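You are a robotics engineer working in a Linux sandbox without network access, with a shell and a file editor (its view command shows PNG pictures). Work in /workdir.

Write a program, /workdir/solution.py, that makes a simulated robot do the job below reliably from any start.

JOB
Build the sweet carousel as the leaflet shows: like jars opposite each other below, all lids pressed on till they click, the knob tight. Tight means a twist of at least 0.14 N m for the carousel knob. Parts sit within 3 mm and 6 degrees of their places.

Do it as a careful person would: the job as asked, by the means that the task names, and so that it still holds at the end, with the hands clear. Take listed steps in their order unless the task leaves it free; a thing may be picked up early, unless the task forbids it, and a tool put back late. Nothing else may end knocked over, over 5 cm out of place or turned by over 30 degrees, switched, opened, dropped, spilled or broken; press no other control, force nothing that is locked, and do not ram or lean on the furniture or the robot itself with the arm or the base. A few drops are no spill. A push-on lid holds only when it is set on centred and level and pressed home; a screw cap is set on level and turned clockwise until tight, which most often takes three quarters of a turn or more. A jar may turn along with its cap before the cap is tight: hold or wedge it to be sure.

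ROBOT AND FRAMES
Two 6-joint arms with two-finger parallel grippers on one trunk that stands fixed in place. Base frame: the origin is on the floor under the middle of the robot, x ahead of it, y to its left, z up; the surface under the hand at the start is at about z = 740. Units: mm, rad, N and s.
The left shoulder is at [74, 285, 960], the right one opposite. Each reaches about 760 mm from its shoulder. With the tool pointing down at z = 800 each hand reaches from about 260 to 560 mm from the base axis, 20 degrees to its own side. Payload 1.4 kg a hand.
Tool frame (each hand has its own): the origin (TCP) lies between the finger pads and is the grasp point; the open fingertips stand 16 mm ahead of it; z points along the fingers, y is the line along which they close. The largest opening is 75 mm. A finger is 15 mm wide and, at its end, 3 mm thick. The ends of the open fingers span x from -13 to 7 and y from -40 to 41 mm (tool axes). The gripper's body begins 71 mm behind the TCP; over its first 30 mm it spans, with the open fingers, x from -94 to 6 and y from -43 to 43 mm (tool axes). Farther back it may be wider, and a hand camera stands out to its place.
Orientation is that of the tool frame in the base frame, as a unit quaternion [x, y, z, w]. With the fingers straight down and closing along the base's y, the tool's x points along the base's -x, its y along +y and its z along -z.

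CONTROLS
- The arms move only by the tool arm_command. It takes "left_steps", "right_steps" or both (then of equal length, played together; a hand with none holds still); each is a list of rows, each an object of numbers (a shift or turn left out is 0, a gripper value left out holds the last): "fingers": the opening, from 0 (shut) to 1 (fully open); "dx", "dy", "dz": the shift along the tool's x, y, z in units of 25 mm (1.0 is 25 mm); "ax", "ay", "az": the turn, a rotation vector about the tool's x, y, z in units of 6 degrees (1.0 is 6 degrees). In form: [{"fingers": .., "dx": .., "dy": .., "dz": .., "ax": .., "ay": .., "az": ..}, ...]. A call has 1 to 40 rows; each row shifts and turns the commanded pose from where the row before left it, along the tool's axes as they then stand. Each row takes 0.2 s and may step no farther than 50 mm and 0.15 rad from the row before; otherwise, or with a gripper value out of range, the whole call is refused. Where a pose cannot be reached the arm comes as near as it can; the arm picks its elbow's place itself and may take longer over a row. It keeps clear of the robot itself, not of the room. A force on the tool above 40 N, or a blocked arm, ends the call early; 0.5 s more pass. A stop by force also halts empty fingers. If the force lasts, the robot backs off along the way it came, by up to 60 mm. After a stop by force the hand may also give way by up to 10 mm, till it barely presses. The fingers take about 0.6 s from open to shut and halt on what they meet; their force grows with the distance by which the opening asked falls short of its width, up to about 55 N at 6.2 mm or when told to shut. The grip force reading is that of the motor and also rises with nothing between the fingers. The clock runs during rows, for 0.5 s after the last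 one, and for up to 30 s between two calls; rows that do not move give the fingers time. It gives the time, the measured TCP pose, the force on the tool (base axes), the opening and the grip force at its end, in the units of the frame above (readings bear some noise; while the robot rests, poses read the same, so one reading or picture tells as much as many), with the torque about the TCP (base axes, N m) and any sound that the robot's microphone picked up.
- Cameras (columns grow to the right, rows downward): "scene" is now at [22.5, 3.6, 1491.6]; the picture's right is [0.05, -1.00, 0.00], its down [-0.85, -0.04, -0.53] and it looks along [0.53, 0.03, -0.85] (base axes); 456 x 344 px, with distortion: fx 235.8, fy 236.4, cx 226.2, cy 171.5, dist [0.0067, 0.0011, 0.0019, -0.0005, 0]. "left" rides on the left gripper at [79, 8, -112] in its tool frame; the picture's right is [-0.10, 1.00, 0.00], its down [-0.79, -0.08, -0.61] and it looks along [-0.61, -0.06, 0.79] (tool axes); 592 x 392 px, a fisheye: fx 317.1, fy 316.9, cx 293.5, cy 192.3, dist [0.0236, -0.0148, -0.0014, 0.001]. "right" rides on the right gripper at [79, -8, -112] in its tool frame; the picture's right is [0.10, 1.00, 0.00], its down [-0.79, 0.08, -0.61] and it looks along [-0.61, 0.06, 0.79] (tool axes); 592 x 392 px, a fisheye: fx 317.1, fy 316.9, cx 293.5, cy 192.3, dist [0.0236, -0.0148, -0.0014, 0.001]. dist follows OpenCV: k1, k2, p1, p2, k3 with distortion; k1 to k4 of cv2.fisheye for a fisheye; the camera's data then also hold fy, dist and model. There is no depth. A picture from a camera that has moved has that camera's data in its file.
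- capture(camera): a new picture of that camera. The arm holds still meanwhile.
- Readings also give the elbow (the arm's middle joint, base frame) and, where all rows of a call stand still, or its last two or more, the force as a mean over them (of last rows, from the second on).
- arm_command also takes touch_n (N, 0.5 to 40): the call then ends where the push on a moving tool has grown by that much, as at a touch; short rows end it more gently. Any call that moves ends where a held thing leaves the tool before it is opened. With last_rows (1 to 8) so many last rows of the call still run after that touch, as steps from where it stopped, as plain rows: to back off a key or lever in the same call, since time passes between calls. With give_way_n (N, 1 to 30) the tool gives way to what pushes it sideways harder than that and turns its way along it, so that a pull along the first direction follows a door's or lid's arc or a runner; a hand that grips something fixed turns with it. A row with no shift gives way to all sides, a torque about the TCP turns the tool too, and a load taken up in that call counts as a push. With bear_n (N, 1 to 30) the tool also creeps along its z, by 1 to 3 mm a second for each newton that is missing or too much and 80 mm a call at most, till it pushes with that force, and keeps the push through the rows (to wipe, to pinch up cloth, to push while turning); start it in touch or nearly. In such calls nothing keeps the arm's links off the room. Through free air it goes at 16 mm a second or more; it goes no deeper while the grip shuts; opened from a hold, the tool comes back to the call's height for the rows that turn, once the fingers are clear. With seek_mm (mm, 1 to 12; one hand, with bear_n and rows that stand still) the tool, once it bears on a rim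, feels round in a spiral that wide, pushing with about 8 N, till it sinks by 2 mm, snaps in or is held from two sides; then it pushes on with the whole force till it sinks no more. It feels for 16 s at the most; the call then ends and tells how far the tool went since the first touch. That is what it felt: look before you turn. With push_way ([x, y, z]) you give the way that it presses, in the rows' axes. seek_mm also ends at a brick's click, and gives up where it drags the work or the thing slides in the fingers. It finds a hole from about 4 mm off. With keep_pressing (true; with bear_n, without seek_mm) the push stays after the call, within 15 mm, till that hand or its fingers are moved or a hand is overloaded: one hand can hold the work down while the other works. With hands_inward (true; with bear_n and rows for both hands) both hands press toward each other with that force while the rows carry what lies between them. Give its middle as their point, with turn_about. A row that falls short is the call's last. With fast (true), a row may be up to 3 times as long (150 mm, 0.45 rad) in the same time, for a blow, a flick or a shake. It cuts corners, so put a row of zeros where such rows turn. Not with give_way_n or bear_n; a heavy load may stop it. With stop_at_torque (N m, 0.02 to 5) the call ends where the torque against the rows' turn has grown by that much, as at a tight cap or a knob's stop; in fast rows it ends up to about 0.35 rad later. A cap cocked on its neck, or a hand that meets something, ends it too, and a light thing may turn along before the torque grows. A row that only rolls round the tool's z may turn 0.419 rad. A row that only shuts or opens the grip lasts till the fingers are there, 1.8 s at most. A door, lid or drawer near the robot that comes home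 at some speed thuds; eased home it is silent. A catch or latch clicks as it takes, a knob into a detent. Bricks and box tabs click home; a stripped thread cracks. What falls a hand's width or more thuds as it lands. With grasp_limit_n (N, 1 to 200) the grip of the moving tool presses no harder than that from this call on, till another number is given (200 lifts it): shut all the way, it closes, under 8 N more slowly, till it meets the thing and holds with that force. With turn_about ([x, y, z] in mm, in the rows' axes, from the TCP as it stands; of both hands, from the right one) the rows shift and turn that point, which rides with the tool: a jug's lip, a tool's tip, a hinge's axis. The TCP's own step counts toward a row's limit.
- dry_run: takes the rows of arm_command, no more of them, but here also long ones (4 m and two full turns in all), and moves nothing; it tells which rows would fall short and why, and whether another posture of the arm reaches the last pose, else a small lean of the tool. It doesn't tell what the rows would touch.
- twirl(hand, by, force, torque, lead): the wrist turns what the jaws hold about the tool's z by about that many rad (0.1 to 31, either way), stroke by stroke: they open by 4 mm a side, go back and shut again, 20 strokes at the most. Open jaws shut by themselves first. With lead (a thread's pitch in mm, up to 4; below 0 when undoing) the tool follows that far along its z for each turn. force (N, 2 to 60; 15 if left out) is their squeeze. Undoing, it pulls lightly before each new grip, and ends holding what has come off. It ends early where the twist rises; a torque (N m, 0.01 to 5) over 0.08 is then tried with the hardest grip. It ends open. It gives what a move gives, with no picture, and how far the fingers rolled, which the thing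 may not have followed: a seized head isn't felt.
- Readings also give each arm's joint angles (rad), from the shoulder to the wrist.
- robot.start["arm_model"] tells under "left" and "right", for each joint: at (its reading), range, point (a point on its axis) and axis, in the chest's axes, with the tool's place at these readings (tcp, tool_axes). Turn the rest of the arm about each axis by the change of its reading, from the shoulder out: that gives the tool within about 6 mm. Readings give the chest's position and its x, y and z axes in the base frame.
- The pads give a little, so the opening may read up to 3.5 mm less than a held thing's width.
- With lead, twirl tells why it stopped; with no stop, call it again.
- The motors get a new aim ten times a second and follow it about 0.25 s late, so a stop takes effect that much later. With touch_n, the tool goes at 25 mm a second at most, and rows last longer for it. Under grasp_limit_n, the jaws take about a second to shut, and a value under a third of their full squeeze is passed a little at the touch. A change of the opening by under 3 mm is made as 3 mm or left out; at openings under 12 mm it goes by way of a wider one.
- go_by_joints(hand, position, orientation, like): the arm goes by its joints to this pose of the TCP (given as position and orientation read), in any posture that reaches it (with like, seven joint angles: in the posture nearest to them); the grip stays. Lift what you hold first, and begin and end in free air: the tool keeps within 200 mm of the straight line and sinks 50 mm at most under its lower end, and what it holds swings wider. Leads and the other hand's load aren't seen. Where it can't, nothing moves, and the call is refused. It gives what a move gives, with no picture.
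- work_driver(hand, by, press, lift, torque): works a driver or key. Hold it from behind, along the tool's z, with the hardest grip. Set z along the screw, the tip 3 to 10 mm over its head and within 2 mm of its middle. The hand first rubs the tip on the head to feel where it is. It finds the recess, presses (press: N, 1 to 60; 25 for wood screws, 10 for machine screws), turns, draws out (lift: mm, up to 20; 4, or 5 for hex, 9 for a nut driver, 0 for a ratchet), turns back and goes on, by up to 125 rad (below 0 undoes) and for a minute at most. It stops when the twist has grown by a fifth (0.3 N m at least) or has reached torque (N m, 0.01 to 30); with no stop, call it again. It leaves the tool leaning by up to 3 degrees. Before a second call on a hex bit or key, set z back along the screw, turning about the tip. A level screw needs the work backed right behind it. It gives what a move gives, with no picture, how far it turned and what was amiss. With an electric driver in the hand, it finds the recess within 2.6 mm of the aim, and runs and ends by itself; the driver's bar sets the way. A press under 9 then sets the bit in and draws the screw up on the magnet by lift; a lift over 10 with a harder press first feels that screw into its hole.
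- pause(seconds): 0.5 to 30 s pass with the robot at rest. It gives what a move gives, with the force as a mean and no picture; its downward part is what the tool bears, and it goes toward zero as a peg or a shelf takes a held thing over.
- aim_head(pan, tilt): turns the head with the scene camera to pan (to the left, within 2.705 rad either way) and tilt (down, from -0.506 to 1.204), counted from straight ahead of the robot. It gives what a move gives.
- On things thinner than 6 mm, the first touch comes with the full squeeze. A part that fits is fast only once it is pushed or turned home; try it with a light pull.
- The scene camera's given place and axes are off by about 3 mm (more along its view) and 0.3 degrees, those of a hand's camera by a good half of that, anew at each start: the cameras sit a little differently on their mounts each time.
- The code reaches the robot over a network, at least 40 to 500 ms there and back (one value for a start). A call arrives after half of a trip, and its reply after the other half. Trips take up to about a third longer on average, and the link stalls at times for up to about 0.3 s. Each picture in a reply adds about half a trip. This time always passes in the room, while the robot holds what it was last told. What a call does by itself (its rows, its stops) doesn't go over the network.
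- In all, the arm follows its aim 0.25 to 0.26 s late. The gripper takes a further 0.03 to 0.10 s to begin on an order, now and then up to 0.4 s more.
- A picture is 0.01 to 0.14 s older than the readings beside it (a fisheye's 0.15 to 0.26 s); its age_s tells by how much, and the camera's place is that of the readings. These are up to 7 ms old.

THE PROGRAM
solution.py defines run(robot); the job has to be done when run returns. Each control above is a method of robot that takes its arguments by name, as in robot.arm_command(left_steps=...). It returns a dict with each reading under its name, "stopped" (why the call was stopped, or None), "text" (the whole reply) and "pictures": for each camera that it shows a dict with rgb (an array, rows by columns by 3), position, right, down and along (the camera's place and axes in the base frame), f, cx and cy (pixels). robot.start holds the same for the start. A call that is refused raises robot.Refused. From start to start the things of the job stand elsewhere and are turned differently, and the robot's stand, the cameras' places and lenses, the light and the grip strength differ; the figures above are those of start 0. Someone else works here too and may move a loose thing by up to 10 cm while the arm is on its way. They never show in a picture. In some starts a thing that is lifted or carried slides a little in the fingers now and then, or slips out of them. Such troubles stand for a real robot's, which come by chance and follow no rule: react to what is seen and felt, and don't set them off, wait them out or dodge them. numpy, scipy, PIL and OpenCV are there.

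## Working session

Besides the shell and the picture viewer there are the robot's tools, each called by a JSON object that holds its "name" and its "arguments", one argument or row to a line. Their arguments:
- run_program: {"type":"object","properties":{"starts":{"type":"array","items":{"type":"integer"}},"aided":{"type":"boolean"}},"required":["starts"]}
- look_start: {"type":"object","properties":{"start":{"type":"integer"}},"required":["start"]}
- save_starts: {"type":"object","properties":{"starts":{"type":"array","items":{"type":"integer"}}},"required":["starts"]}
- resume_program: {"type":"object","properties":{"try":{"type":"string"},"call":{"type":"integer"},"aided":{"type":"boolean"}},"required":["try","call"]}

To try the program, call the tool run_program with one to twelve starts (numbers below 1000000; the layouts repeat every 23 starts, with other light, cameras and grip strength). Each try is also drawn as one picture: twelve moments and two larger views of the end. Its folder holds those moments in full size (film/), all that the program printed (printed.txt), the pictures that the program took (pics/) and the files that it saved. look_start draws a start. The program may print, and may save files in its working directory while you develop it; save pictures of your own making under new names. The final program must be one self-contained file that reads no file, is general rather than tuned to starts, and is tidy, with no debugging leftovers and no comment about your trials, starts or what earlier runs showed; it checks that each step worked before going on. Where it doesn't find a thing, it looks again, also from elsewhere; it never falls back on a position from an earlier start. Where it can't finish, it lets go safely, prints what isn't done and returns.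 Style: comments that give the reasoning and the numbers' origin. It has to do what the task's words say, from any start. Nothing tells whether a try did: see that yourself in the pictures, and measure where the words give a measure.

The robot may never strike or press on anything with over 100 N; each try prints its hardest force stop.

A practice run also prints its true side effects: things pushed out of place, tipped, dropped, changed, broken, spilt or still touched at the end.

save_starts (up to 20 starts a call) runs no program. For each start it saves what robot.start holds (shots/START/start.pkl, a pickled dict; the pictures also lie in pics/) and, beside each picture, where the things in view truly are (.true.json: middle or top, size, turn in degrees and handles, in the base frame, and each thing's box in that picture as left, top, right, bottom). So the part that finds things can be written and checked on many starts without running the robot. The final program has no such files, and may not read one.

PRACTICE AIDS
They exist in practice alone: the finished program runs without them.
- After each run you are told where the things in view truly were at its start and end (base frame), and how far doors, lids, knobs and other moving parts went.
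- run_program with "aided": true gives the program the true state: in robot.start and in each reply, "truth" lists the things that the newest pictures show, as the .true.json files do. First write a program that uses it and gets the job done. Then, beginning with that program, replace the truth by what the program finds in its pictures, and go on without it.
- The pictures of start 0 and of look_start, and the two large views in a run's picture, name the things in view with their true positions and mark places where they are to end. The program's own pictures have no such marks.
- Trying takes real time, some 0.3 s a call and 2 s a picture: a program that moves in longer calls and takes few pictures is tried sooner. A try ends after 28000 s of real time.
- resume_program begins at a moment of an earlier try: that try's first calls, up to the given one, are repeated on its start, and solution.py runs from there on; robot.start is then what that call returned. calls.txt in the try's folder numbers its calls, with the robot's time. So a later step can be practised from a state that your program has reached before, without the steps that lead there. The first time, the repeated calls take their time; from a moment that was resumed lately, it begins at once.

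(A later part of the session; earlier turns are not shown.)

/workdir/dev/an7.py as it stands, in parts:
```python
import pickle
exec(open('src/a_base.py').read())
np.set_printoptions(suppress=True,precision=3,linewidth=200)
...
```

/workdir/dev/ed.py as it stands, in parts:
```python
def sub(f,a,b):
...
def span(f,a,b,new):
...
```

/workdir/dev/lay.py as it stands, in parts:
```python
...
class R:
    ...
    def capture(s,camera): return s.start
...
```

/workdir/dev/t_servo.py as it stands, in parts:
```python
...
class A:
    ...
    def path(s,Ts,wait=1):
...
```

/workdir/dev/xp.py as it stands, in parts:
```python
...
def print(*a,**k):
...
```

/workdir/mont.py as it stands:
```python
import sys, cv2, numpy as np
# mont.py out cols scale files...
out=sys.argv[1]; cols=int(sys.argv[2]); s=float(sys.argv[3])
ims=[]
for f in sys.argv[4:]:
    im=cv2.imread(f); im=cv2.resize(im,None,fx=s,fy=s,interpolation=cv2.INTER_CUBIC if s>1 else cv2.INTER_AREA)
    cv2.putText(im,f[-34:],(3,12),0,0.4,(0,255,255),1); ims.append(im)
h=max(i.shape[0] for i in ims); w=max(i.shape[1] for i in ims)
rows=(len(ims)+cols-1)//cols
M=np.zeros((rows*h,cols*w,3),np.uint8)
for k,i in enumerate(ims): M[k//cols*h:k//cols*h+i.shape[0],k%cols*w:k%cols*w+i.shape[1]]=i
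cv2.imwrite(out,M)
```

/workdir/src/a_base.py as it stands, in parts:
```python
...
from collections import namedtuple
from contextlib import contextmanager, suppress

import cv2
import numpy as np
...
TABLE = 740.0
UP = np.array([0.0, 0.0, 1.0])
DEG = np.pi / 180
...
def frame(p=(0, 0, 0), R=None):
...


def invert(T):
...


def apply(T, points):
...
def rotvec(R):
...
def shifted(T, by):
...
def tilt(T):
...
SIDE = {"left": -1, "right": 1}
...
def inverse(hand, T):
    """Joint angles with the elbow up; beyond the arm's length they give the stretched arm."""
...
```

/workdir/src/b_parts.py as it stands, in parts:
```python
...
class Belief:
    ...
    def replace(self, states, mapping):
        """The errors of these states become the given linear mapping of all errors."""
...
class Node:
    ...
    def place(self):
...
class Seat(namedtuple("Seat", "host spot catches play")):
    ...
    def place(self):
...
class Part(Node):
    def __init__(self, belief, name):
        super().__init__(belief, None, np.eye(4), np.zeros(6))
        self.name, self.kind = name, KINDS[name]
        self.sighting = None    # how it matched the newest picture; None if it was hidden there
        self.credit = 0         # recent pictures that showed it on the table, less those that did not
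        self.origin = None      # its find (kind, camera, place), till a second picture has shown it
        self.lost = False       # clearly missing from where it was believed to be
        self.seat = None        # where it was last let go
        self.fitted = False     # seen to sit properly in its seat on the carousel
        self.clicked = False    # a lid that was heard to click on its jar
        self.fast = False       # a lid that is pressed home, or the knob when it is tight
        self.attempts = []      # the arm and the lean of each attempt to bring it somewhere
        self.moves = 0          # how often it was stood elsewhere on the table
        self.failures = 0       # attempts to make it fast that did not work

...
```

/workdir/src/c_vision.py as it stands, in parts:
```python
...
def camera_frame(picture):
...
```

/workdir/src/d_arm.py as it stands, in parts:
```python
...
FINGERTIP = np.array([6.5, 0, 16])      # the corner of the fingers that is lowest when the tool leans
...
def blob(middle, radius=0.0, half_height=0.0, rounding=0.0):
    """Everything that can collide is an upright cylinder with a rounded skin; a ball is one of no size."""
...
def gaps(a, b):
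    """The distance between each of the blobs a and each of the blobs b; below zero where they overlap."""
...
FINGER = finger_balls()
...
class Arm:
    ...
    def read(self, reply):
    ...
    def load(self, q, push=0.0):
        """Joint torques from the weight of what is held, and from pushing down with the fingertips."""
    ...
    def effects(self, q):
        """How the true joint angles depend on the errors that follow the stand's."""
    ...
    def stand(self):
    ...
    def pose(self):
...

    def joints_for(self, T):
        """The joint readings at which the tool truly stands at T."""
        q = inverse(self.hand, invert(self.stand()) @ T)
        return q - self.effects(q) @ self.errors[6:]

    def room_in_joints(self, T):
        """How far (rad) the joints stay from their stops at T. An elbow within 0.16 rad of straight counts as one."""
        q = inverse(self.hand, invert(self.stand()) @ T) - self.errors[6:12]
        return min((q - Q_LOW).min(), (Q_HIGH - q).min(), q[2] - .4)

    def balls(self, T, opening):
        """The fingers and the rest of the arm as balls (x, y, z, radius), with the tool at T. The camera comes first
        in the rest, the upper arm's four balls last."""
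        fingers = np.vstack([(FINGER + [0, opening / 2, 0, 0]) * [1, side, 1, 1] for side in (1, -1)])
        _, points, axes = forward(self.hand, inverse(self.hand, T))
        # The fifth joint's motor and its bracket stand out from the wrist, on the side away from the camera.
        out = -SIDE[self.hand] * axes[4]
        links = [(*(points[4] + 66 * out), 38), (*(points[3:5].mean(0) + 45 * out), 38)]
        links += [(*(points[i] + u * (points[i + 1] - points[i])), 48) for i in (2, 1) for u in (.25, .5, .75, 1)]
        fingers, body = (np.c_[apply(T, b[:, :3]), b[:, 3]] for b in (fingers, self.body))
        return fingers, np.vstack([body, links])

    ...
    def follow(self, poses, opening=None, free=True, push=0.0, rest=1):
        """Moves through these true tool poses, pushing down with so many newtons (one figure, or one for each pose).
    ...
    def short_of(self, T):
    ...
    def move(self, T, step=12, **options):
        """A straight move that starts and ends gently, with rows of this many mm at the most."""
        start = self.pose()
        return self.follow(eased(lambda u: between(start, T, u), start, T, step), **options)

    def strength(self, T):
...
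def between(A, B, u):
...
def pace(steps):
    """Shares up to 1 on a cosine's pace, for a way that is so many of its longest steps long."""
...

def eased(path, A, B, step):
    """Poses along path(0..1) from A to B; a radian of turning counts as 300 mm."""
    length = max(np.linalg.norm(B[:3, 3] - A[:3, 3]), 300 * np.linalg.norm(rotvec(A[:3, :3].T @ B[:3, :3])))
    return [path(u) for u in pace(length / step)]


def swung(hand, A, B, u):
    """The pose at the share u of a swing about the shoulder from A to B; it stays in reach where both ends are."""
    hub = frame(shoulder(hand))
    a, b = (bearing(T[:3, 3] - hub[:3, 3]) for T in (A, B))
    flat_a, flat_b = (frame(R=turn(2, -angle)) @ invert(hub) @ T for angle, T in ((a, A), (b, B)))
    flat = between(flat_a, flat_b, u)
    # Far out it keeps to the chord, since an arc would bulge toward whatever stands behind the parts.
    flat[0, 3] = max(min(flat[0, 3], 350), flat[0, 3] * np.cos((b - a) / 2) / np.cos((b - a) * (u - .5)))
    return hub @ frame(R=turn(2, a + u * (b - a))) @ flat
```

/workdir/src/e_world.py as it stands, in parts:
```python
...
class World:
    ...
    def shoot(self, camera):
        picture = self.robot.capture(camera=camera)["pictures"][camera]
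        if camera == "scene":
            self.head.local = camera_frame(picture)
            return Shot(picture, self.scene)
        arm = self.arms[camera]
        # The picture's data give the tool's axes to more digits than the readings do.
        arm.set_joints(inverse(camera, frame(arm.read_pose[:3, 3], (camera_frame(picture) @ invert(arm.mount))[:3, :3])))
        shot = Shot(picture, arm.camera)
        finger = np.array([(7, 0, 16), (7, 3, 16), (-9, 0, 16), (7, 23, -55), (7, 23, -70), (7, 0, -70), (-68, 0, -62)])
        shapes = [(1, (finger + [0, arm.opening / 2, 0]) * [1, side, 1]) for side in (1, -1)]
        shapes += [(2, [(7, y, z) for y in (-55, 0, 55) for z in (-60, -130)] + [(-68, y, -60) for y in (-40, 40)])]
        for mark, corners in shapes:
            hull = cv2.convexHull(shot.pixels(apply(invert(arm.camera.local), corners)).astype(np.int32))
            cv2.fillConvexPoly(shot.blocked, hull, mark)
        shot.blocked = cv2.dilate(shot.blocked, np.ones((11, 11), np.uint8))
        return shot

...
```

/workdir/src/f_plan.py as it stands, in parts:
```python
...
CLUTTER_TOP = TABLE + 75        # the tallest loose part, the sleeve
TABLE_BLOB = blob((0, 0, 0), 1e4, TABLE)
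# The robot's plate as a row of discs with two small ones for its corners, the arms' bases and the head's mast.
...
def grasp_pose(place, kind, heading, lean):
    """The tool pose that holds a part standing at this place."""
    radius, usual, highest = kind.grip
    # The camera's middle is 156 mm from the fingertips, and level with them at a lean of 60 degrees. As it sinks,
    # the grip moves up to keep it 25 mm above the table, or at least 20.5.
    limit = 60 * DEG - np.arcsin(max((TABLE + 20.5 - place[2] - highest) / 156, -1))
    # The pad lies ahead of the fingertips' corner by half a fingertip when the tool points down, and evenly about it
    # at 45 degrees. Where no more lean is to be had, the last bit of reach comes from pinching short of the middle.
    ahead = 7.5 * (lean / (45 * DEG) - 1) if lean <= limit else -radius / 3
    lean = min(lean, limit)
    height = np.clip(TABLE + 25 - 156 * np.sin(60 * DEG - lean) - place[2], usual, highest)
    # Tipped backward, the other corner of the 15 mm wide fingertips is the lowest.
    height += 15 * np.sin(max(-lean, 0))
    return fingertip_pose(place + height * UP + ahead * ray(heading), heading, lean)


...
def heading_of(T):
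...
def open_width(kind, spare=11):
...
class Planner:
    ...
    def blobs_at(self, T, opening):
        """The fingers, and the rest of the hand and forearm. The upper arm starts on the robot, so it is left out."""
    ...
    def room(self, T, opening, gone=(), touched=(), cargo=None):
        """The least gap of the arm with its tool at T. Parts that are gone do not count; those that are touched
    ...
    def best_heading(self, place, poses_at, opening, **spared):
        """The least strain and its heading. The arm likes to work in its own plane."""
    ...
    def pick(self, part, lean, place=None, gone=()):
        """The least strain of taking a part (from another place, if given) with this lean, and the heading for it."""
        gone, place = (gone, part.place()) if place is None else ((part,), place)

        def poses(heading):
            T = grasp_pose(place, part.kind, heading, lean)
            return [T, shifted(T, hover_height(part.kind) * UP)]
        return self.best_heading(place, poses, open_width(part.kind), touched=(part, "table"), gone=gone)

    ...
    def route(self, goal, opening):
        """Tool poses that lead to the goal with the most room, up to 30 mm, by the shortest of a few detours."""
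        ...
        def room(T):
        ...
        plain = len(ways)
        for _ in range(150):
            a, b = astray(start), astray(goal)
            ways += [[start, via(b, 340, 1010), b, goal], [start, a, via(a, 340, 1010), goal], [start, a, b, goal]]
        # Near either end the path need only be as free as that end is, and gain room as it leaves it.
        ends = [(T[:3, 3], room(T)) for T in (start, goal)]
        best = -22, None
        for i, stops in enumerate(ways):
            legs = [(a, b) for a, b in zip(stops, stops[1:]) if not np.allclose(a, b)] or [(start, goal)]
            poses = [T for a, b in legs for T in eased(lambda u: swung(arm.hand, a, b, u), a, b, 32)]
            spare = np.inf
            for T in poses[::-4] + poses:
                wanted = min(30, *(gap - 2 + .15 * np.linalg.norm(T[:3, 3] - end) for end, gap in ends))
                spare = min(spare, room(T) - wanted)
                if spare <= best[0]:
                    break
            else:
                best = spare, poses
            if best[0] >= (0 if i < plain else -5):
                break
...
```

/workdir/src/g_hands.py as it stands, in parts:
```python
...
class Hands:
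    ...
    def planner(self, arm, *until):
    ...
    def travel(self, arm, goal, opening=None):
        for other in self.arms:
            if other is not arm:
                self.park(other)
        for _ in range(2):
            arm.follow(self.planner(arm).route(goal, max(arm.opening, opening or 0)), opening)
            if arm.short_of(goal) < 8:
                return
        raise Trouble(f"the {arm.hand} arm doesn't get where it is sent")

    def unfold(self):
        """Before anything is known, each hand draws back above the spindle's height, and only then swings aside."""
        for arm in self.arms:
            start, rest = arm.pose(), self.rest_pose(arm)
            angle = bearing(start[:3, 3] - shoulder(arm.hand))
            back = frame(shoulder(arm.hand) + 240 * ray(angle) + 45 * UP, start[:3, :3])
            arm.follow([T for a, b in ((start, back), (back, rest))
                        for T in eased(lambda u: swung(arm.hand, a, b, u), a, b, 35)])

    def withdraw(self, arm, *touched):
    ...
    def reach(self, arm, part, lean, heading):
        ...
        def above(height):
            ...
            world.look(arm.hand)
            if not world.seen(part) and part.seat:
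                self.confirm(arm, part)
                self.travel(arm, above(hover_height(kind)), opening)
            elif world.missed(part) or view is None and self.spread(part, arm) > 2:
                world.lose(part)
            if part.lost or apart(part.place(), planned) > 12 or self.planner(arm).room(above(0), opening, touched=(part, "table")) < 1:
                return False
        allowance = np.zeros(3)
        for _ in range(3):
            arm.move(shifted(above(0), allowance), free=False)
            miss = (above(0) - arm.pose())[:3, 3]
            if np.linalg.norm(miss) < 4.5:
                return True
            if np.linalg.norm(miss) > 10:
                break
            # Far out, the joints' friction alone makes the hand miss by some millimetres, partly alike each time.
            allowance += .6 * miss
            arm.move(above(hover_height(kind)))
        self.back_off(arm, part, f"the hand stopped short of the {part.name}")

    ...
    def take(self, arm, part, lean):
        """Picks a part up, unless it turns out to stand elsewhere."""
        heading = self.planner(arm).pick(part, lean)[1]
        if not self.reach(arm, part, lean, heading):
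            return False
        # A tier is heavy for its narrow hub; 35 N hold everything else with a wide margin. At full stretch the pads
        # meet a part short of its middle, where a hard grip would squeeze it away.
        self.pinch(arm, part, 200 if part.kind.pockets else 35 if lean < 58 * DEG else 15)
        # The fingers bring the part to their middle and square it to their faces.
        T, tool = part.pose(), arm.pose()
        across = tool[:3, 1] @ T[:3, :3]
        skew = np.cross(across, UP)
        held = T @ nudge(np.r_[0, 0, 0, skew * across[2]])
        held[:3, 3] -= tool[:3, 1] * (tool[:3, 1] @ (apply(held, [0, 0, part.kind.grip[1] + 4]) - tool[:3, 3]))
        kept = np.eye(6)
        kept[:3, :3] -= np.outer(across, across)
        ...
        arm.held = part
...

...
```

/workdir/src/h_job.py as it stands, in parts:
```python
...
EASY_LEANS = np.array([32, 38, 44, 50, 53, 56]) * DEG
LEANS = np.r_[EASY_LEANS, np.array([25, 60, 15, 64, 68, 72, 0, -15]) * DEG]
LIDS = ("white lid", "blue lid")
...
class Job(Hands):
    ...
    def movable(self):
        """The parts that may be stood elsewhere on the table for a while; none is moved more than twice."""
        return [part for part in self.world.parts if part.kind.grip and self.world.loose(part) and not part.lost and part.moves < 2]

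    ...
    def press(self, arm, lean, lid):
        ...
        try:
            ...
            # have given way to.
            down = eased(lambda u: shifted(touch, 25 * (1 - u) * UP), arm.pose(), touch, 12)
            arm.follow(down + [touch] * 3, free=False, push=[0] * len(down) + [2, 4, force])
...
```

View /workdir/v/a.png

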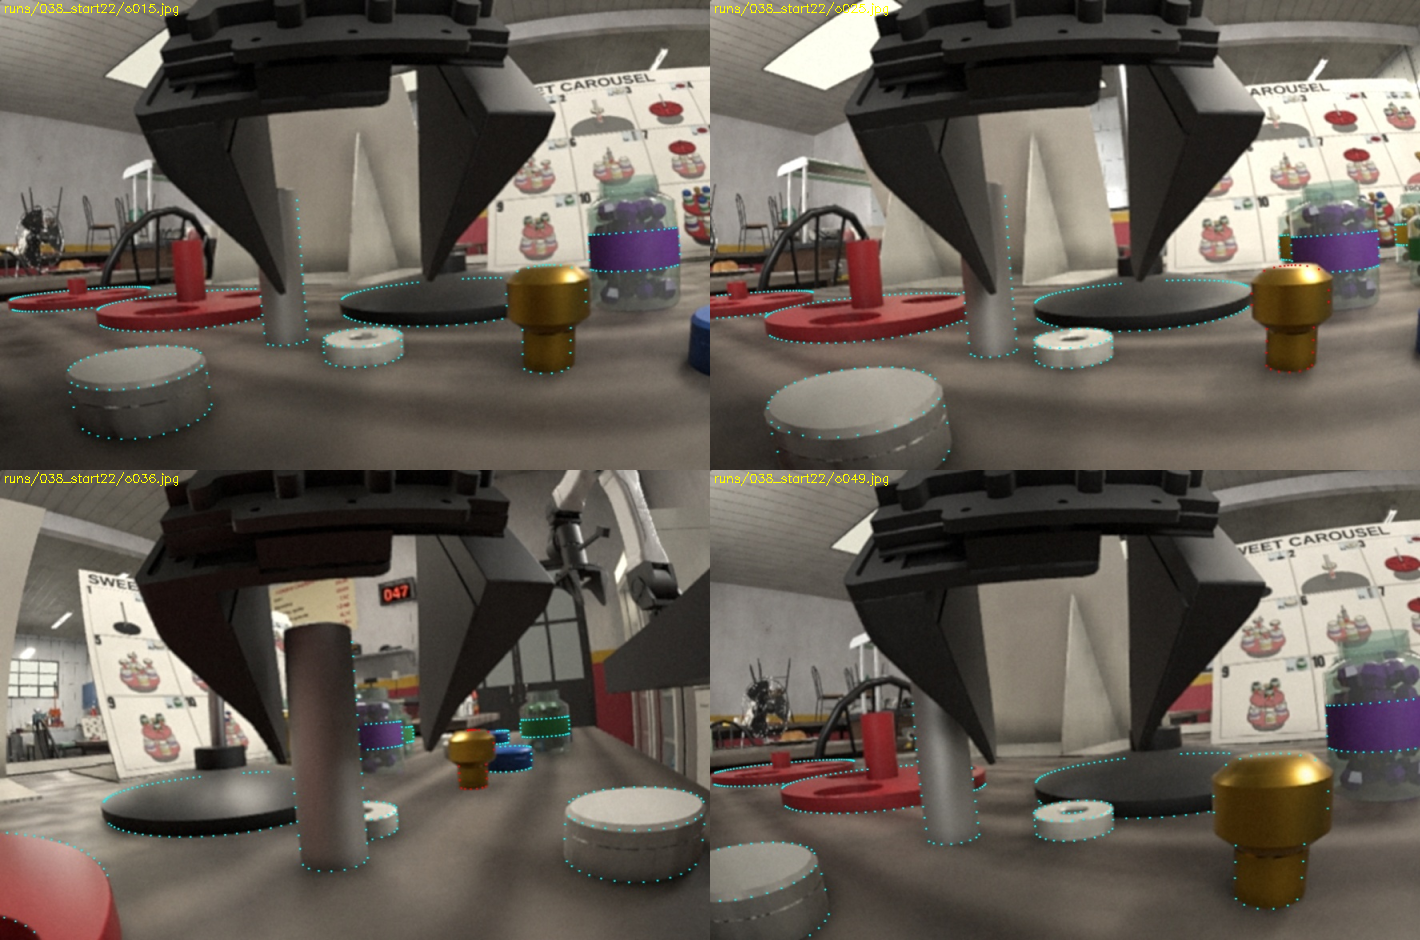

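```bash
cd /workdir; cat > dev/steady2.py <<'E'
import pickle,glob,sys
exec(''.join(open(f).read() for f in sorted(glob.glob('/workdir/src/*.py'))))
np.set_printoptions(suppress=True,precision=2,linewidth=200)
P=lambda r,h:frame(r[h+'_position'],Rotation.from_quat(r[h+'_orientation']).as_matrix())
for run in sorted(glob.glob(f'/workdir/runs/{sys.argv[1]}*'))[:5]:
    L=pickle.load(open(run+'/log.pkl','rb')); M={h:invert(P(L[0][2],h))@camera_frame(L[0][2]['pictures'][h]) for h in SIDE}; last={h:P(L[0][2],h) for h in SIDE}; A={h:[] for h in SIDE}
    for i,(n,k,r) in enumerate(L):
        if n=='capture' and k['camera']!='scene':
            h=k['camera']; T=camera_frame(r['pictures'][h])@invert(M[h]); D=invert(last[h])@T; A[h].append(np.r_[D[:3,3],rotvec(D[:3,:3])/DEG,T[:3,3]-last[h][:3,3]]); c=r
        elif 'left_position' in r: last={h:P(r,h) for h in SIDE}
    for h in SIDE: a=np.array(A[h]); print(run[14:],h[0],np.median(a,0),1.48*np.median(abs(a-np.median(a,0)),0))
print({k:(v if k!='pictures' else {a:b for a,b in list(v.values())[0].items() if a!='rgb'}) for k,v in c.items() if k!='truth'})
E
python dev/steady2.py 038
```

```text
038_start14 l [-0.04  0.4   0.05 -0.03 -0.08 -0.09  0.32  0.34  0.02] [0.18 0.16 0.19 0.05 0.05 0.05 0.17 0.16 0.15]
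038_start14 r [-0.02 -0.02  0.44  0.07  0.07 -0.07  0.3   0.12 -0.29] [0.2  0.14 0.18 0.06 0.06 0.05 0.22 0.2  0.24]
038_start16 l [-0.84 -0.21 -0.51  0.04 -0.03  0.08  0.02 -0.22  0.97] [0.33 0.44 0.25 0.05 0.05 0.05 0.25 0.52 0.32]
038_start16 r [-0.52  0.08  0.08  0.01 -0.07  0.06  0.32  0.3   0.33] [0.18 0.14 0.17 0.06 0.05 0.05 0.16 0.18 0.18]
038_start17 l [-0.22  0.18  0.44 -0.06  0.11  0.05  0.57  0.   -0.19] [0.15 0.33 0.19 0.05 0.05 0.04 0.17 0.15 0.14]
038_start17 r [-0.42  0.05 -0.08 -0.01 -0.01  0.04  0.12  0.17  0.36] [0.18 0.19 0.17 0.05 0.05 0.06 0.22 0.26 0.18]
038_start18 l [ 0.14  0.22  0.07  0.05 -0.04 -0.02  0.15  0.26 -0.11] [0.23 0.17 0.35 0.05 0.05 0.04 0.25 0.18 0.21]
038_start18 r [-0.43  0.12  0.31  0.03  0.   -0.03  0.38  0.31  0.06] [0.18 0.13 0.17 0.05 0.05 0.04 0.24 0.22 0.19]
038_start19 l [-0.39 -0.36 -0.33  0.06  0.04 -0.02  0.   -0.29  0.57] [0.33 0.31 0.26 0.06 0.05 0.05 0.45 0.26 0.25]
038_start19 r [-0.4  -0.09  0.31  0.01 -0.11 -0.05  0.44  0.23  0.04] [0.16 0.18 0.17 0.06 0.04 0.04 0.19 0.16 0.18]
{'stopped': None, 'text': 'taken', 'taken': '', 'pictures': {'position': array([ 310.7,  246.6, 1086.4]), 'right': array([0.3 , 0.95, 0.04]), 'down': array([ 0.4 , -0.16,  0.9 ]), 'along': array([ 0.87, -0.25, -0.43]), 'f': 317.1, 'cx': 293.5, 'cy': 192.3, 'fy': 316.9, 'dist': array([ 0.02, -0.01, -0.  ,  0.  ]), 'model': 'fisheye', 'age_s': 0.193}}
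```

```bash
cd /workdir; cat dev/ed.py; grep -n "eased(" src/*.py dev/mock.py; cat > /tmp/e1.py <<'E'
from ed import *
f='src/d_arm.py'
sub(f,'''    def joints_for(self, T):
        """The joint readings at which the tool truly stands at T."""
        q = inverse(self.hand, invert(self.stand()) @ T)
        return q - self.effects(q) @ self.errors[6:]
''','''    def true_joints(self, T):
        return inverse(self.hand, invert(self.stand()) @ T)

    def joints_for(self, T):
        """The joint readings at which the tool truly stands at T."""
        q = self.true_joints(T)
        return q - self.effects(q) @ self.errors[6:]
''')
sub(f,"q = inverse(self.hand, invert(self.stand()) @ T) - self.errors[6:12]","q = self.true_joints(T) - self.errors[6:12]")
sub(f,'''        start = self.pose()
        return self.follow(eased(lambda u: between(start, T, u), start, T, step), **options)
''','''        return self.follow(self.eased(partial(between, self.pose(), T), step), **options)

    def eased(self, path, step):
        """Poses along path(0..1). A radian of turning counts as 300 mm and one of the elbow as 200: near full stretch
        the elbow must swing far for each millimetre, which sets the arm rocking unless it is done slowly."""
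        shares = np.linspace(0, 1, 7)
        poses = [path(u) for u in shares]
        whole = invert(poses[0]) @ poses[-1]
        length = max(np.linalg.norm(whole[:3, 3]), 300 * np.linalg.norm(rotvec(whole[:3, :3])), 1)
        way = np.r_[0, np.cumsum(np.maximum(length / 6, 200 * abs(np.diff([self.true_joints(T)[2] for T in poses]))))]
        return [path(u) for u in np.interp(way[-1] * pace(way[-1] / step), way, shares)]

    def swing(self, stops, step):
        """Poses for swinging about the shoulder from each of these poses to the next."""
        legs = [(a, b) for a, b in zip(stops, stops[1:]) if not np.allclose(a, b)] or [(stops[0], stops[-1])]
        return [T for leg in legs for T in self.eased(partial(swung, self.hand, *leg), step)]
''')
span(f,'def eased(path, A, B, step):','def swung(','')
sub('src/a_base.py','from contextlib import contextmanager, suppress\n','from contextlib import contextmanager, suppress\nfrom functools import partial\n')
f='src/f_plan.py'
sub(f,'''            legs = [(a, b) for a, b in zip(stops, stops[1:]) if not np.allclose(a, b)] or [(start, goal)]
            poses = [T for a, b in legs for T in eased(lambda u: swung(arm.hand, a, b, u), a, b, 32)]
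            spare = np.inf
''','''            poses, spare = arm.swing(stops, 32), np.inf
''')
f='src/g_hands.py'
sub(f,'''            arm.follow([T for a, b in ((start, back), (back, rest))
                        for T in eased(lambda u: swung(arm.hand, a, b, u), a, b, 35)])
''','''            arm.follow(arm.swing([start, back, rest], 35))
''')
f='src/h_job.py'
sub(f,"down = eased(lambda u: shifted(touch, 25 * (1 - u) * UP), arm.pose(), touch, 12)","down = arm.eased(lambda u: shifted(touch, 25 * (1 - u) * UP), 12)")
f='src/e_world.py'
sub(f,'''        arm = self.arms[camera]
        # The picture's data give the tool's axes to more digits than the readings do.
''','''        arm = self.arms[camera]
        # A picture is older than the place that comes with it, so it is of use only if the arm has stopped rocking.
        for _ in range(3):
            if np.linalg.norm(picture["position"] - apply(arm.read_pose, arm.mount[:3, 3])) > 2:
                arm.read(self.robot.pause(seconds=.5))
                picture = self.robot.capture(camera=camera)["pictures"][camera]
        # The picture's data give the tool's axes to more digits than the readings do.
''')
E
PYTHONPATH=dev python /tmp/e1.py; sed -n '/^def pace/,/^def swung/p' src/d_arm.py
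```

```text
def sub(f,a,b):
    f='/workdir/'+f; s=open(f).read(); assert s.count(a)==1,(f,a,s.count(a)); open(f,'w').write(s.replace(a,b))
def span(f,a,b,new):
    f='/workdir/'+f; s=open(f).read(); i=s.index(a); j=s.index(b,i) if b else len(s); open(f,'w').write(s[:i]+new+s[j:])
src/d_arm.py:230:        return self.follow(eased(lambda u: between(start, T, u), start, T, step), **options)
src/d_arm.py:252:def eased(path, A, B, step):
src/f_plan.py:189:            poses = [T for a, b in legs for T in eased(lambda u: swung(arm.hand, a, b, u), a, b, 32)]
src/g_hands.py:44:                        for T in eased(lambda u: swung(arm.hand, a, b, u), a, b, 35)])
src/h_job.py:233:            down = eased(lambda u: shifted(touch, 25 * (1 - u) * UP), arm.pose(), touch, 12)
def pace(steps):
    """Shares up to 1 on a cosine's pace, for a way that is so many of its longest steps long."""
    n = max(3, int(np.ceil(np.pi / 2 * steps)))
    return (1 - np.cos(np.pi * np.arange(1, n + 1) / n)) / 2


def swung(hand, A, B, u):
```

```bash
cd /workdir; cat > /tmp/e2.py <<'E'
from ed import *
f='src/f_plan.py'
sub(f,'''TABLE_BLOB = blob(''','''STRETCH = 72 * DEG              # as a lean, it stands for the hold that reaches farthest
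TABLE_BLOB = blob(''')
span(f,'''    limit = 60 * DEG - np.arcsin''','''    height = np.clip(TABLE + 25''','''    stretched, lean = lean == STRETCH, min(lean, 60 * DEG - np.arcsin(max((TABLE + 20.5 - place[2] - highest) / 156, -1)))
    # The pad lies ahead of the fingertips' corner by half a fingertip when the tool points down, and evenly about it
    # at 45 degrees. Where no more lean is to be had, the last bit of reach comes from pinching short of the middle.
    ahead = -radius / 3 if stretched else 7.5 * (lean / (45 * DEG) - 1)
''')
sub(f,'''        return self.best_heading(place, poses, open_width(part.kind), touched''','''        # Nothing else may stand where the fingers pass as they shut.
        return self.best_heading(place, poses, (open_width(part.kind), 0), touched''')
f='src/d_arm.py'
sub(f,'''        """The fingers and the rest of the arm as balls (x, y, z, radius), with the tool at T. The camera comes first
        in the rest, the upper arm's four balls last."""
        fingers = np.vstack([(FINGER + [0, opening / 2, 0, 0]) * [1, side, 1, 1] for side in (1, -1)])
''','''        """The fingers, at one opening or several, and the rest of the arm as balls (x, y, z, radius), with the tool
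        at T. The upper arm's four balls come last."""
        fingers = np.vstack([(FINGER + [0, width / 2, 0, 0]) * [1, side, 1, 1] for width in np.ravel(opening) for side in (1, -1)])
''')
f='src/g_hands.py'
sub(f,'''        for _ in range(2):
            arm.follow(self.planner(arm).route(goal, max(arm.opening, opening or 0)), opening)
            if arm.short_of(goal) < 8:
                return
''','''        for tolerance in (8, 8, 12):
            arm.follow(self.planner(arm).route(goal, max(arm.opening, opening or 0)), opening)
            if arm.short_of(goal) < tolerance:
                return
''')
span(f,'''        allowance = np.zeros(3)
''','''            # Far out, the joints' friction''','''        allowance = np.zeros(3)
        for _ in range(4):
            arm.move(shifted(above(0), allowance), free=False)
            miss = (above(0) - arm.pose())[:3, 3]
            overlap = part.place()[2] + kind.solids[-1][2] - apply(arm.pose(), FINGERTIP)[2]
            if np.linalg.norm(miss) < 4.5 and overlap > 3:
                return True
            if np.linalg.norm(miss) > 14:
                break
''')
sub(f,"35 if lean < 58 * DEG else 15)","15 if lean == STRETCH else 35)")
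f='src/h_job.py'
sub(f,"LEANS = np.r_[EASY_LEANS, np.array([25, 60, 15, 64, 68, 72, 0, -15]) * DEG]","LEANS = np.r_[EASY_LEANS, np.array([25, 60, 15, 64, 68, 0, -15]) * DEG, STRETCH]")
sub(f,'''for a while; none is moved more than twice."""''','''for a while; four attempts are the most for each."""''')
sub(f,"part.moves < 2]","part.moves < 4]")
sub('src/b_parts.py',"# how often it was stood elsewhere on the table","# attempts to stand it elsewhere on the table")
E
PYTHONPATH=dev python /tmp/e2.py; cat dev/mock.py | head -50; nproc
```

```text
import pickle,sys,time,glob,re
src=''.join(open(f).read() for f in sorted(glob.glob('/workdir/src/*.py'))); exec(compile(src,'sol','exec'))
LAY=pickle.load(open('/workdir/dev/layouts.pkl','rb'))
class R:
    class Refused(Exception): pass
    def __init__(s,k): s.start=pickle.load(open(f'/workdir/shots/{k}/start.pkl','rb'))
def look(s,c):
    S['looks']+=1
    for p in s.parts:
        p.sighting=Sighting(0,0,0,1,100,0); p.credit=3
        if getattr(p,'rest',0): p.spin_by(p.rest,0); p.rest=0
    s.belief.cov*=0
World.look=look
def follow(a,poses,opening=None,free=True,push=0,rest=1):
    fr=sys._getframe(1); c=fr.f_code.co_name
    if c=='move': c=fr.f_back.f_code.co_name
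    if opening is not None: a.opening=opening
    S['t']+=.2*(len(poses)+rest)+.7
    if c in('travel','park','unfold'):
        pl=Planner(J.world,a); m=min(pl.room(T,a.opening,cargo=a.held and (a.held,a.held.local)) for T in poses[1:-2] or poses)
        if m<3: S['log'].append('gap%.0f'%m)
    j=min(a.room_in_joints(T) for T in poses)
    if j<-.02: S['log'].append('J%s%.2f'%(c,j))
    a.set_joints(a.joints_for(poses[-1]))
    if c=='press' and np.max(push)>16: a.last_lid.clicked=True
    if c=='screw' and not free: S['strokes']+=1
    return {'text':'',a.hand+'_moment':[0,0,.3*(J.world.named('knob')[0].local[2,3]<209)]}
Arm.follow=follow
def grip(a,opening,**k):
    S['t']+=1.3
    if opening==0:
        p=a.held or min(J.world.parts,key=lambda p:np.linalg.norm(apply(p.pose(),[0,0,p.kind.grip[1] if p.kind.grip else 999])-apply(a.pose(),FINGERTIP))); opening=2*p.kind.grip[0]
    a.opening=opening
Arm.grip=grip
def wrapm(name,f2):
    f=getattr(Job,name)
    def g(s,*a): S['log'].append(f2(*a)); return f(s,*a)
    setattr(Job,name,g)
wrapm('bring',lambda arm,p,lean,seat:'%s%s%.0f'%(''.join(w[0] for w in p.name.split()),arm.hand[0].upper(),lean/DEG)+'>'*(seat.host is None))
wrapm('press',lambda arm,lean,lid:'P%s%.0f/%.0fN'%(arm.hand[0].upper(),lean/DEG,arm.strength(J.pressing_pose(arm,lid,lean))))
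_sb=Part.spin_by
def sb(p,a,d):
    if sys._getframe(1).f_code.co_name=='turn_tier': S['log'].append('T%.0f'%(wrap(a)/DEG))
    _sb(p,a,d)
Part.spin_by=sb
_set=Planner.setting
def setting(s,part,hold,seat):
    r=_set(s,part,hold,seat)
    if sys._getframe(1).f_code.co_name=='plan' and (r[2] or r[0]>1.5): S['log'].append('(%.1f,%d)'%(r[0],r[2])) if not S['log'][-1].startswith('(') else 0
    return r
2
```

```bash
cd /workdir; cat > /tmp/e3.py <<'E'
from ed import *
f='src/g_hands.py'
sub(f,'''            overlap = part.place()[2] + kind.solids[-1][2] - apply(arm.pose(), FINGERTIP)[2]
            if np.linalg.norm(miss) < 4.5 and overlap > 3:
''','''            lowest = min(ball[2] - ball[3] for ball in arm.balls(arm.pose(), opening)[0])
            if np.linalg.norm(miss) < 4.5 and lowest < part.place()[2] + kind.solids[-1][2] - 3:
''')
E
PYTHONPATH=dev python /tmp/e3.py; (OMP_NUM_THREADS=1 python dev/mock.py 20 22 14 > /tmp/m1.txt 2>&1 &  OMP_NUM_THREADS=1 python dev/mock.py 11 5 21 > /tmp/m2.txt 2>&1; wait); sleep 20; cat /tmp/m1.txt /tmp/m2.txt | cut -c1-420
```

```text
20 t1111 l130 s22 cpu63 blL56> [3.5] (3.2,0) wR50 (3.3,80) ltL56 gjR44 ljR44 ljL50 T-136 gjR38 wlR38 PR25/22N wlL38 PL30/23N wlR44 T180 PL30/23N wlR38 PR25/22N sL50 stL38 kL38 mjR38 mjL38 T-104 mjR38 blR38 PR35/19N blL44 PL25/26N T-120 blR38 PR35/19N
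22 t1126 l133 s22 cpu80 wR50 [1.7] (3.3,80) ltL56 gjR38 ljL38 T163 gjR38 T90 ljR38 wlR38 PR30/19N wlL32 PL35/22N wlR44 T114 wlL32 PL30/25N T90 PL30/25N sL50 stL38 kL44 mjL38 mjR44 T-145 mjR38 blR38 blL38 PL30/24N T-120 PL30/24N blR38 T-66 PL30/24N
14 t1092 l129 s22 cpu70 kR60> [1.6] wR50 (3.2,80) ltL56 ljR38 gjR44 T110 gjR38 ljR44 wlR38 PR30/23N wlL38 PL35/20N wlR44 T-180 PL35/20N wlR32 PR30/23N sL53 stL38 kR38 Jwithdraw-0.17 Jpark-0.11 mjR38 mjL44 T-114 mjR38 blR44 PR25/26N blL44 PL25/25N T-120 blR32 PR25/26N
11 t1089 l142 s22 cpu97 mjL25> wL50 (3.3,80) ltL56 gjL38 ljL44 T-98 ljL32 T-92 gjL38 wlL38 PL35/22N wlL44 T-90 wlL38 PL35/22N T-90 wlL44 PL35/22N T-90 PL35/22N sL15 (1.9,40) stL38 [1.6] gap-8 kL38 mjL38 mjL50 T-90 mjL38 blL44 blL44 blL-15> T-144 blL38 PL30/25N T84 PL30/25N T72 PL30/24N
5 t1233 l140 s22 cpu60 ljL68> wL50 (3.2,80) ltL56 ljR38 T-90 gjR38 T-148 ljL38 gjR44 wlL38 PL30/22N wlR44 wlL44 T-122 PL30/22N wlR38 PL25/24N T-118 PL30/22N sL53 stL38 kL38 mjR44 mjL44 T-148 mjR44 blL38 blL38 T-120 blL44 T-58 PL25/26N T-120 PL25/26N T-120 PL25/26N
21 t1091 l129 s22 cpu68 wR50 (3.3,80) ltL56 gjR38 ljL38 ljR44 T-169 gjR38 wlR38 PR25/23N wlL38 PL35/21N wlR44 T113 wlL38 PL30/23N T90 PL30/23N sL50 stL38 kL38 mjR38 mjL38 [1.9] T-135 mjR44 blR38 PR30/22N blL38 PL25/26N T-120 blR38 PR30/22N
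```

```bash
cd /workdir; sed -n 50,90p dev/mock.py
```

```text
    return r
Planner.setting=setting
_pick=Planner.pick
def pick(s,*a,**k):
    r=_pick(s,*a,**k)
    if sys._getframe(1).f_code.co_name=='take' and r[0]>1.5: S['log'].append('[%.1f]'%r[0])
    return r
Planner.pick=pick
for k in map(int,sys.argv[1:]):
    S=dict(t=0,looks=0,log=[],strokes=0); J=Job(R(k)); t0=time.time(); rng=np.random.default_rng(k)
    for a in J.arms: a.errors[:]=0; a.known=None
    for n in KINDS:
        L=[c for m,c in LAY[k] if m==n and c[0]>50][:KINDS[n].count]
        while len(L)<KINDS[n].count:
            c=np.array({'knob':(726,-15)}.get(n,(0,0))) if k==14 else rng.uniform((300,-300),(550,100))
            if k==14 or min(apart(c,d) for _,d in LAY[k])>75: L.append(c); LAY[k].append((n,c))
        for c in L: J.world.add(n).local=frame([*c,TABLE],turn(2,rng.uniform(0,6)))
    try:
        J.survey()
        for i in range(9): J.persist(J.steps()[:i+1])
    except Trouble as t:
        S['log'].append('FAIL '+str(t))
        for p in J.world.parts:
            if p.name in str(t) and not p.fitted:
                a=J.nearest_arms(p.place())[0]; pl=J.planner(a); own=bearing(p.place()-shoulder(a.hand)); o=min((q for q in J.world.parts if q is not p),key=lambda q:apart(q.place(),p.place()))
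                print('  ',p.name,p.place()[:2],a.hand,'%.0f'%apart(p.place(),shoulder(a.hand)),'near',o.name,o.place()[:2].round(),' '.join('%d:%.2f/%.0f'%(round(l/DEG),min(a.room_in_joints(shifted(T,h*UP)) for h in(0,hover_height(p.kind))),pl.room(T,open_width(p.kind),touched=(p,'table'))) for l in LEANS for T in [grasp_pose(p.place(),p.kind,own,l)]))
    J.finish()
    print(k,'t%.0f l%d s%d cpu%.0f'%(S['t'],S['looks'],S['strokes'],time.time()-t0),' '.join(S['log']),flush=True)
```

```bash
cd /workdir; python - <<'E'
s=open('dev/mock.py').read()
s=s.replace("""        if m<3: S['log'].append('gap%.0f'%m)""","""        if m<3: S['log'].append('gap%.0f'%m)
        if m<0:
            for T in poses:
                B=np.vstack(pl.blobs_at(T,a.opening)); G=gaps(B,pl.blobs); i,j=np.unravel_index(G.argmin(),G.shape)
                print('   ',c,T[:3,3].round(),'hd %.0f lean %.0f'%(heading_of(T)/DEG,180-tilt(T)/DEG),'%.0f'%pl.room(T,a.opening,cargo=a.held and (a.held,a.held.local)),i,len(B),getattr(pl.owners[j],'name',pl.owners[j]),'%.0f'%G.min())""")
s=s.replace("""    if j<-.02: S['log'].append('J%s%.2f'%(c,j))""","""    if j<-.02: S['log'].append('J%s%.2f'%(c,j)); print('  ',c,a.hand,a.true_joints(poses[0]).round(2),a.true_joints(poses[-1]).round(2),poses[-1][:3,3].round())""")
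open('dev/mock.py','w').write(s)
E
(OMP_NUM_THREADS=1 python dev/mock.py 14 > /tmp/m1.txt 2>&1 &  OMP_NUM_THREADS=1 python dev/mock.py 11 > /tmp/m2.txt 2>&1; wait); cat /tmp/m1.txt | cut -c1-160; awk 'NR%2' /tmp/m2.txt | cut -c1-120
```

```text
   withdraw right [0.72 0.93 0.48 1.44 2.18 1.09] [0.81 0.97 0.24 1.71 2.2  1.2 ] [ 448.    8. 1030.]
   park right [0.8  0.9  0.37 1.64 2.2  1.2 ] [-1.22  0.05  1.68  1.42  1.57 -0.  ] [ 143. -525. 1005.]
14 t1092 l129 s22 cpu69 kR60> [1.6] wR50 (3.2,80) ltL56 ljR38 gjR44 T110 gjR38 ljR44 wlR38 PR30/23N wlL38 PL35/20N wlR44 T-180 PL35/20N wlR32 PR30/23N sL53 stL3
    travel [206. 496. 840.] hd -222 lean 38 -8 54 90 lemon jar 30
    travel [208. 495. 845.] hd -225 lean 38 -7 54 90 lemon jar 36
    travel [213. 493. 854.] hd -230 lean 38 -5 54 90 lemon jar 49
    travel [220. 489. 867.] hd -237 lean 38 -2 8 90 None 61
    travel [229. 484. 883.] hd -246 lean 38 3 5 90 None 71
    travel [238. 479. 902.] hd -257 lean 38 11 2 90 None 84
    travel [249. 472. 923.] hd -268 lean 38 16 29 90 grape jar 88
    travel [259. 464. 944.] hd 80 lean 38 35 54 90 None 84
    travel [269. 455. 965.] hd 68 lean 38 45 54 90 None 67
    travel [278. 447. 985.] hd 56 lean 38 37 54 90 None 58
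    travel [ 286.  439. 1003.] hd 47 lean 38 30 54 90 None 58
    travel [ 292.  432. 1017.] hd 38 lean 38 28 54 90 None 65
    travel [ 297.  427. 1028.] hd 32 lean 38 31 54 90 None 73
    travel [ 300.  423. 1035.] hd 28 lean 38 36 54 90 None 79
    travel [ 301.  422. 1038.] hd 27 lean 38 37 54 90 None 81
    travel [ 325.  434. 1038.] hd 27 lean 38 30 4 90 foot 97
    travel [ 374.  459. 1038.] hd 27 lean 38 30 2 90 foot 66
    travel [ 398.  471. 1038.] hd 27 lean 38 30 2 90 foot 61
```

```bash
cd /workdir; ls runs | grep start11; d=$(ls -d runs/*start11 | tail -1); grep -n "bring left st0" -A8 $d/trace.txt | cut -c1-140 | head -24; ls shots/11/pics
```

```text
009_start11
030_start11
252:[322 768s] bring left st0[190 511 740] 25 seat[403 475 888]
253-[322 768s] reach left st0[190 511 740] 25 99
254-[324 777s]   look left  n 7
255-[326 780s]   look left st0:0.8/0*64 n 6
256:[326 780s] bring left st0[126 498 740] 15 seat[403 475 888]
257-[326 780s] reach left st0[126 498 740] 15 113
258-[328 785s]   look left  n 3
259-[330 788s]   look left  n 2
260-[335 801s]   look left st0:0.0/3 n 3
261-[336 801s]   look scene st0:0.0/3 n 15
262-[336 801s]   inspect [ -1.3  -2.4 106. ] sd 0.90 tilt 0.1 err[-3.3 -0.8  2. ] t25 err[0.  0.5 0.5] t0
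263-[336 801s]   lower [ -1.3  -2.4 106. ] hd 0 q3 1.08
264-[337 803s] PRINT Once more, as the small tier doesn't show in the hand.
--
276:[350 826s] bring left st0[147 585 740] 38 seat[403 474 888]
277-[350 826s] reach left st0[147 585 740] 38 42
278-[352 832s]   look left wl3:0.6/0 n 12
279-[354 835s]   look left  n 10
280-[359 849s]   look left st0:0.6/3 n 3
281-[360 849s]   look scene st0:0.9/0 n 17
282-[360 849s]   inspect [ -1.3  -1.2 101.9] sd 0.43 tilt 0.2 err[-0.1  1.6 -0.1] t0 err[0.2 0.6 0.5] t0
283-[362 852s]   look left st0:0.6/1 n 4
284-[363 852s]   look scene st0:0.9/0 n 17
000_left.json
000_left.png
000_left.true.json
000_right.json
000_right.png
000_right.true.json
000_scene.json
000_scene.png
000_scene.true.json
```

```bash
cd /workdir; python mont.py v/a.png 3 0.62 shots/11/pics/000_scene.png runs/030_start11/o324.jpg runs/030_start11/o326.jpg runs/030_start11/o328.jpg runs/030_start11/o330.jpg runs/030_start11/o335.jpg
```

```text
(no output)
```

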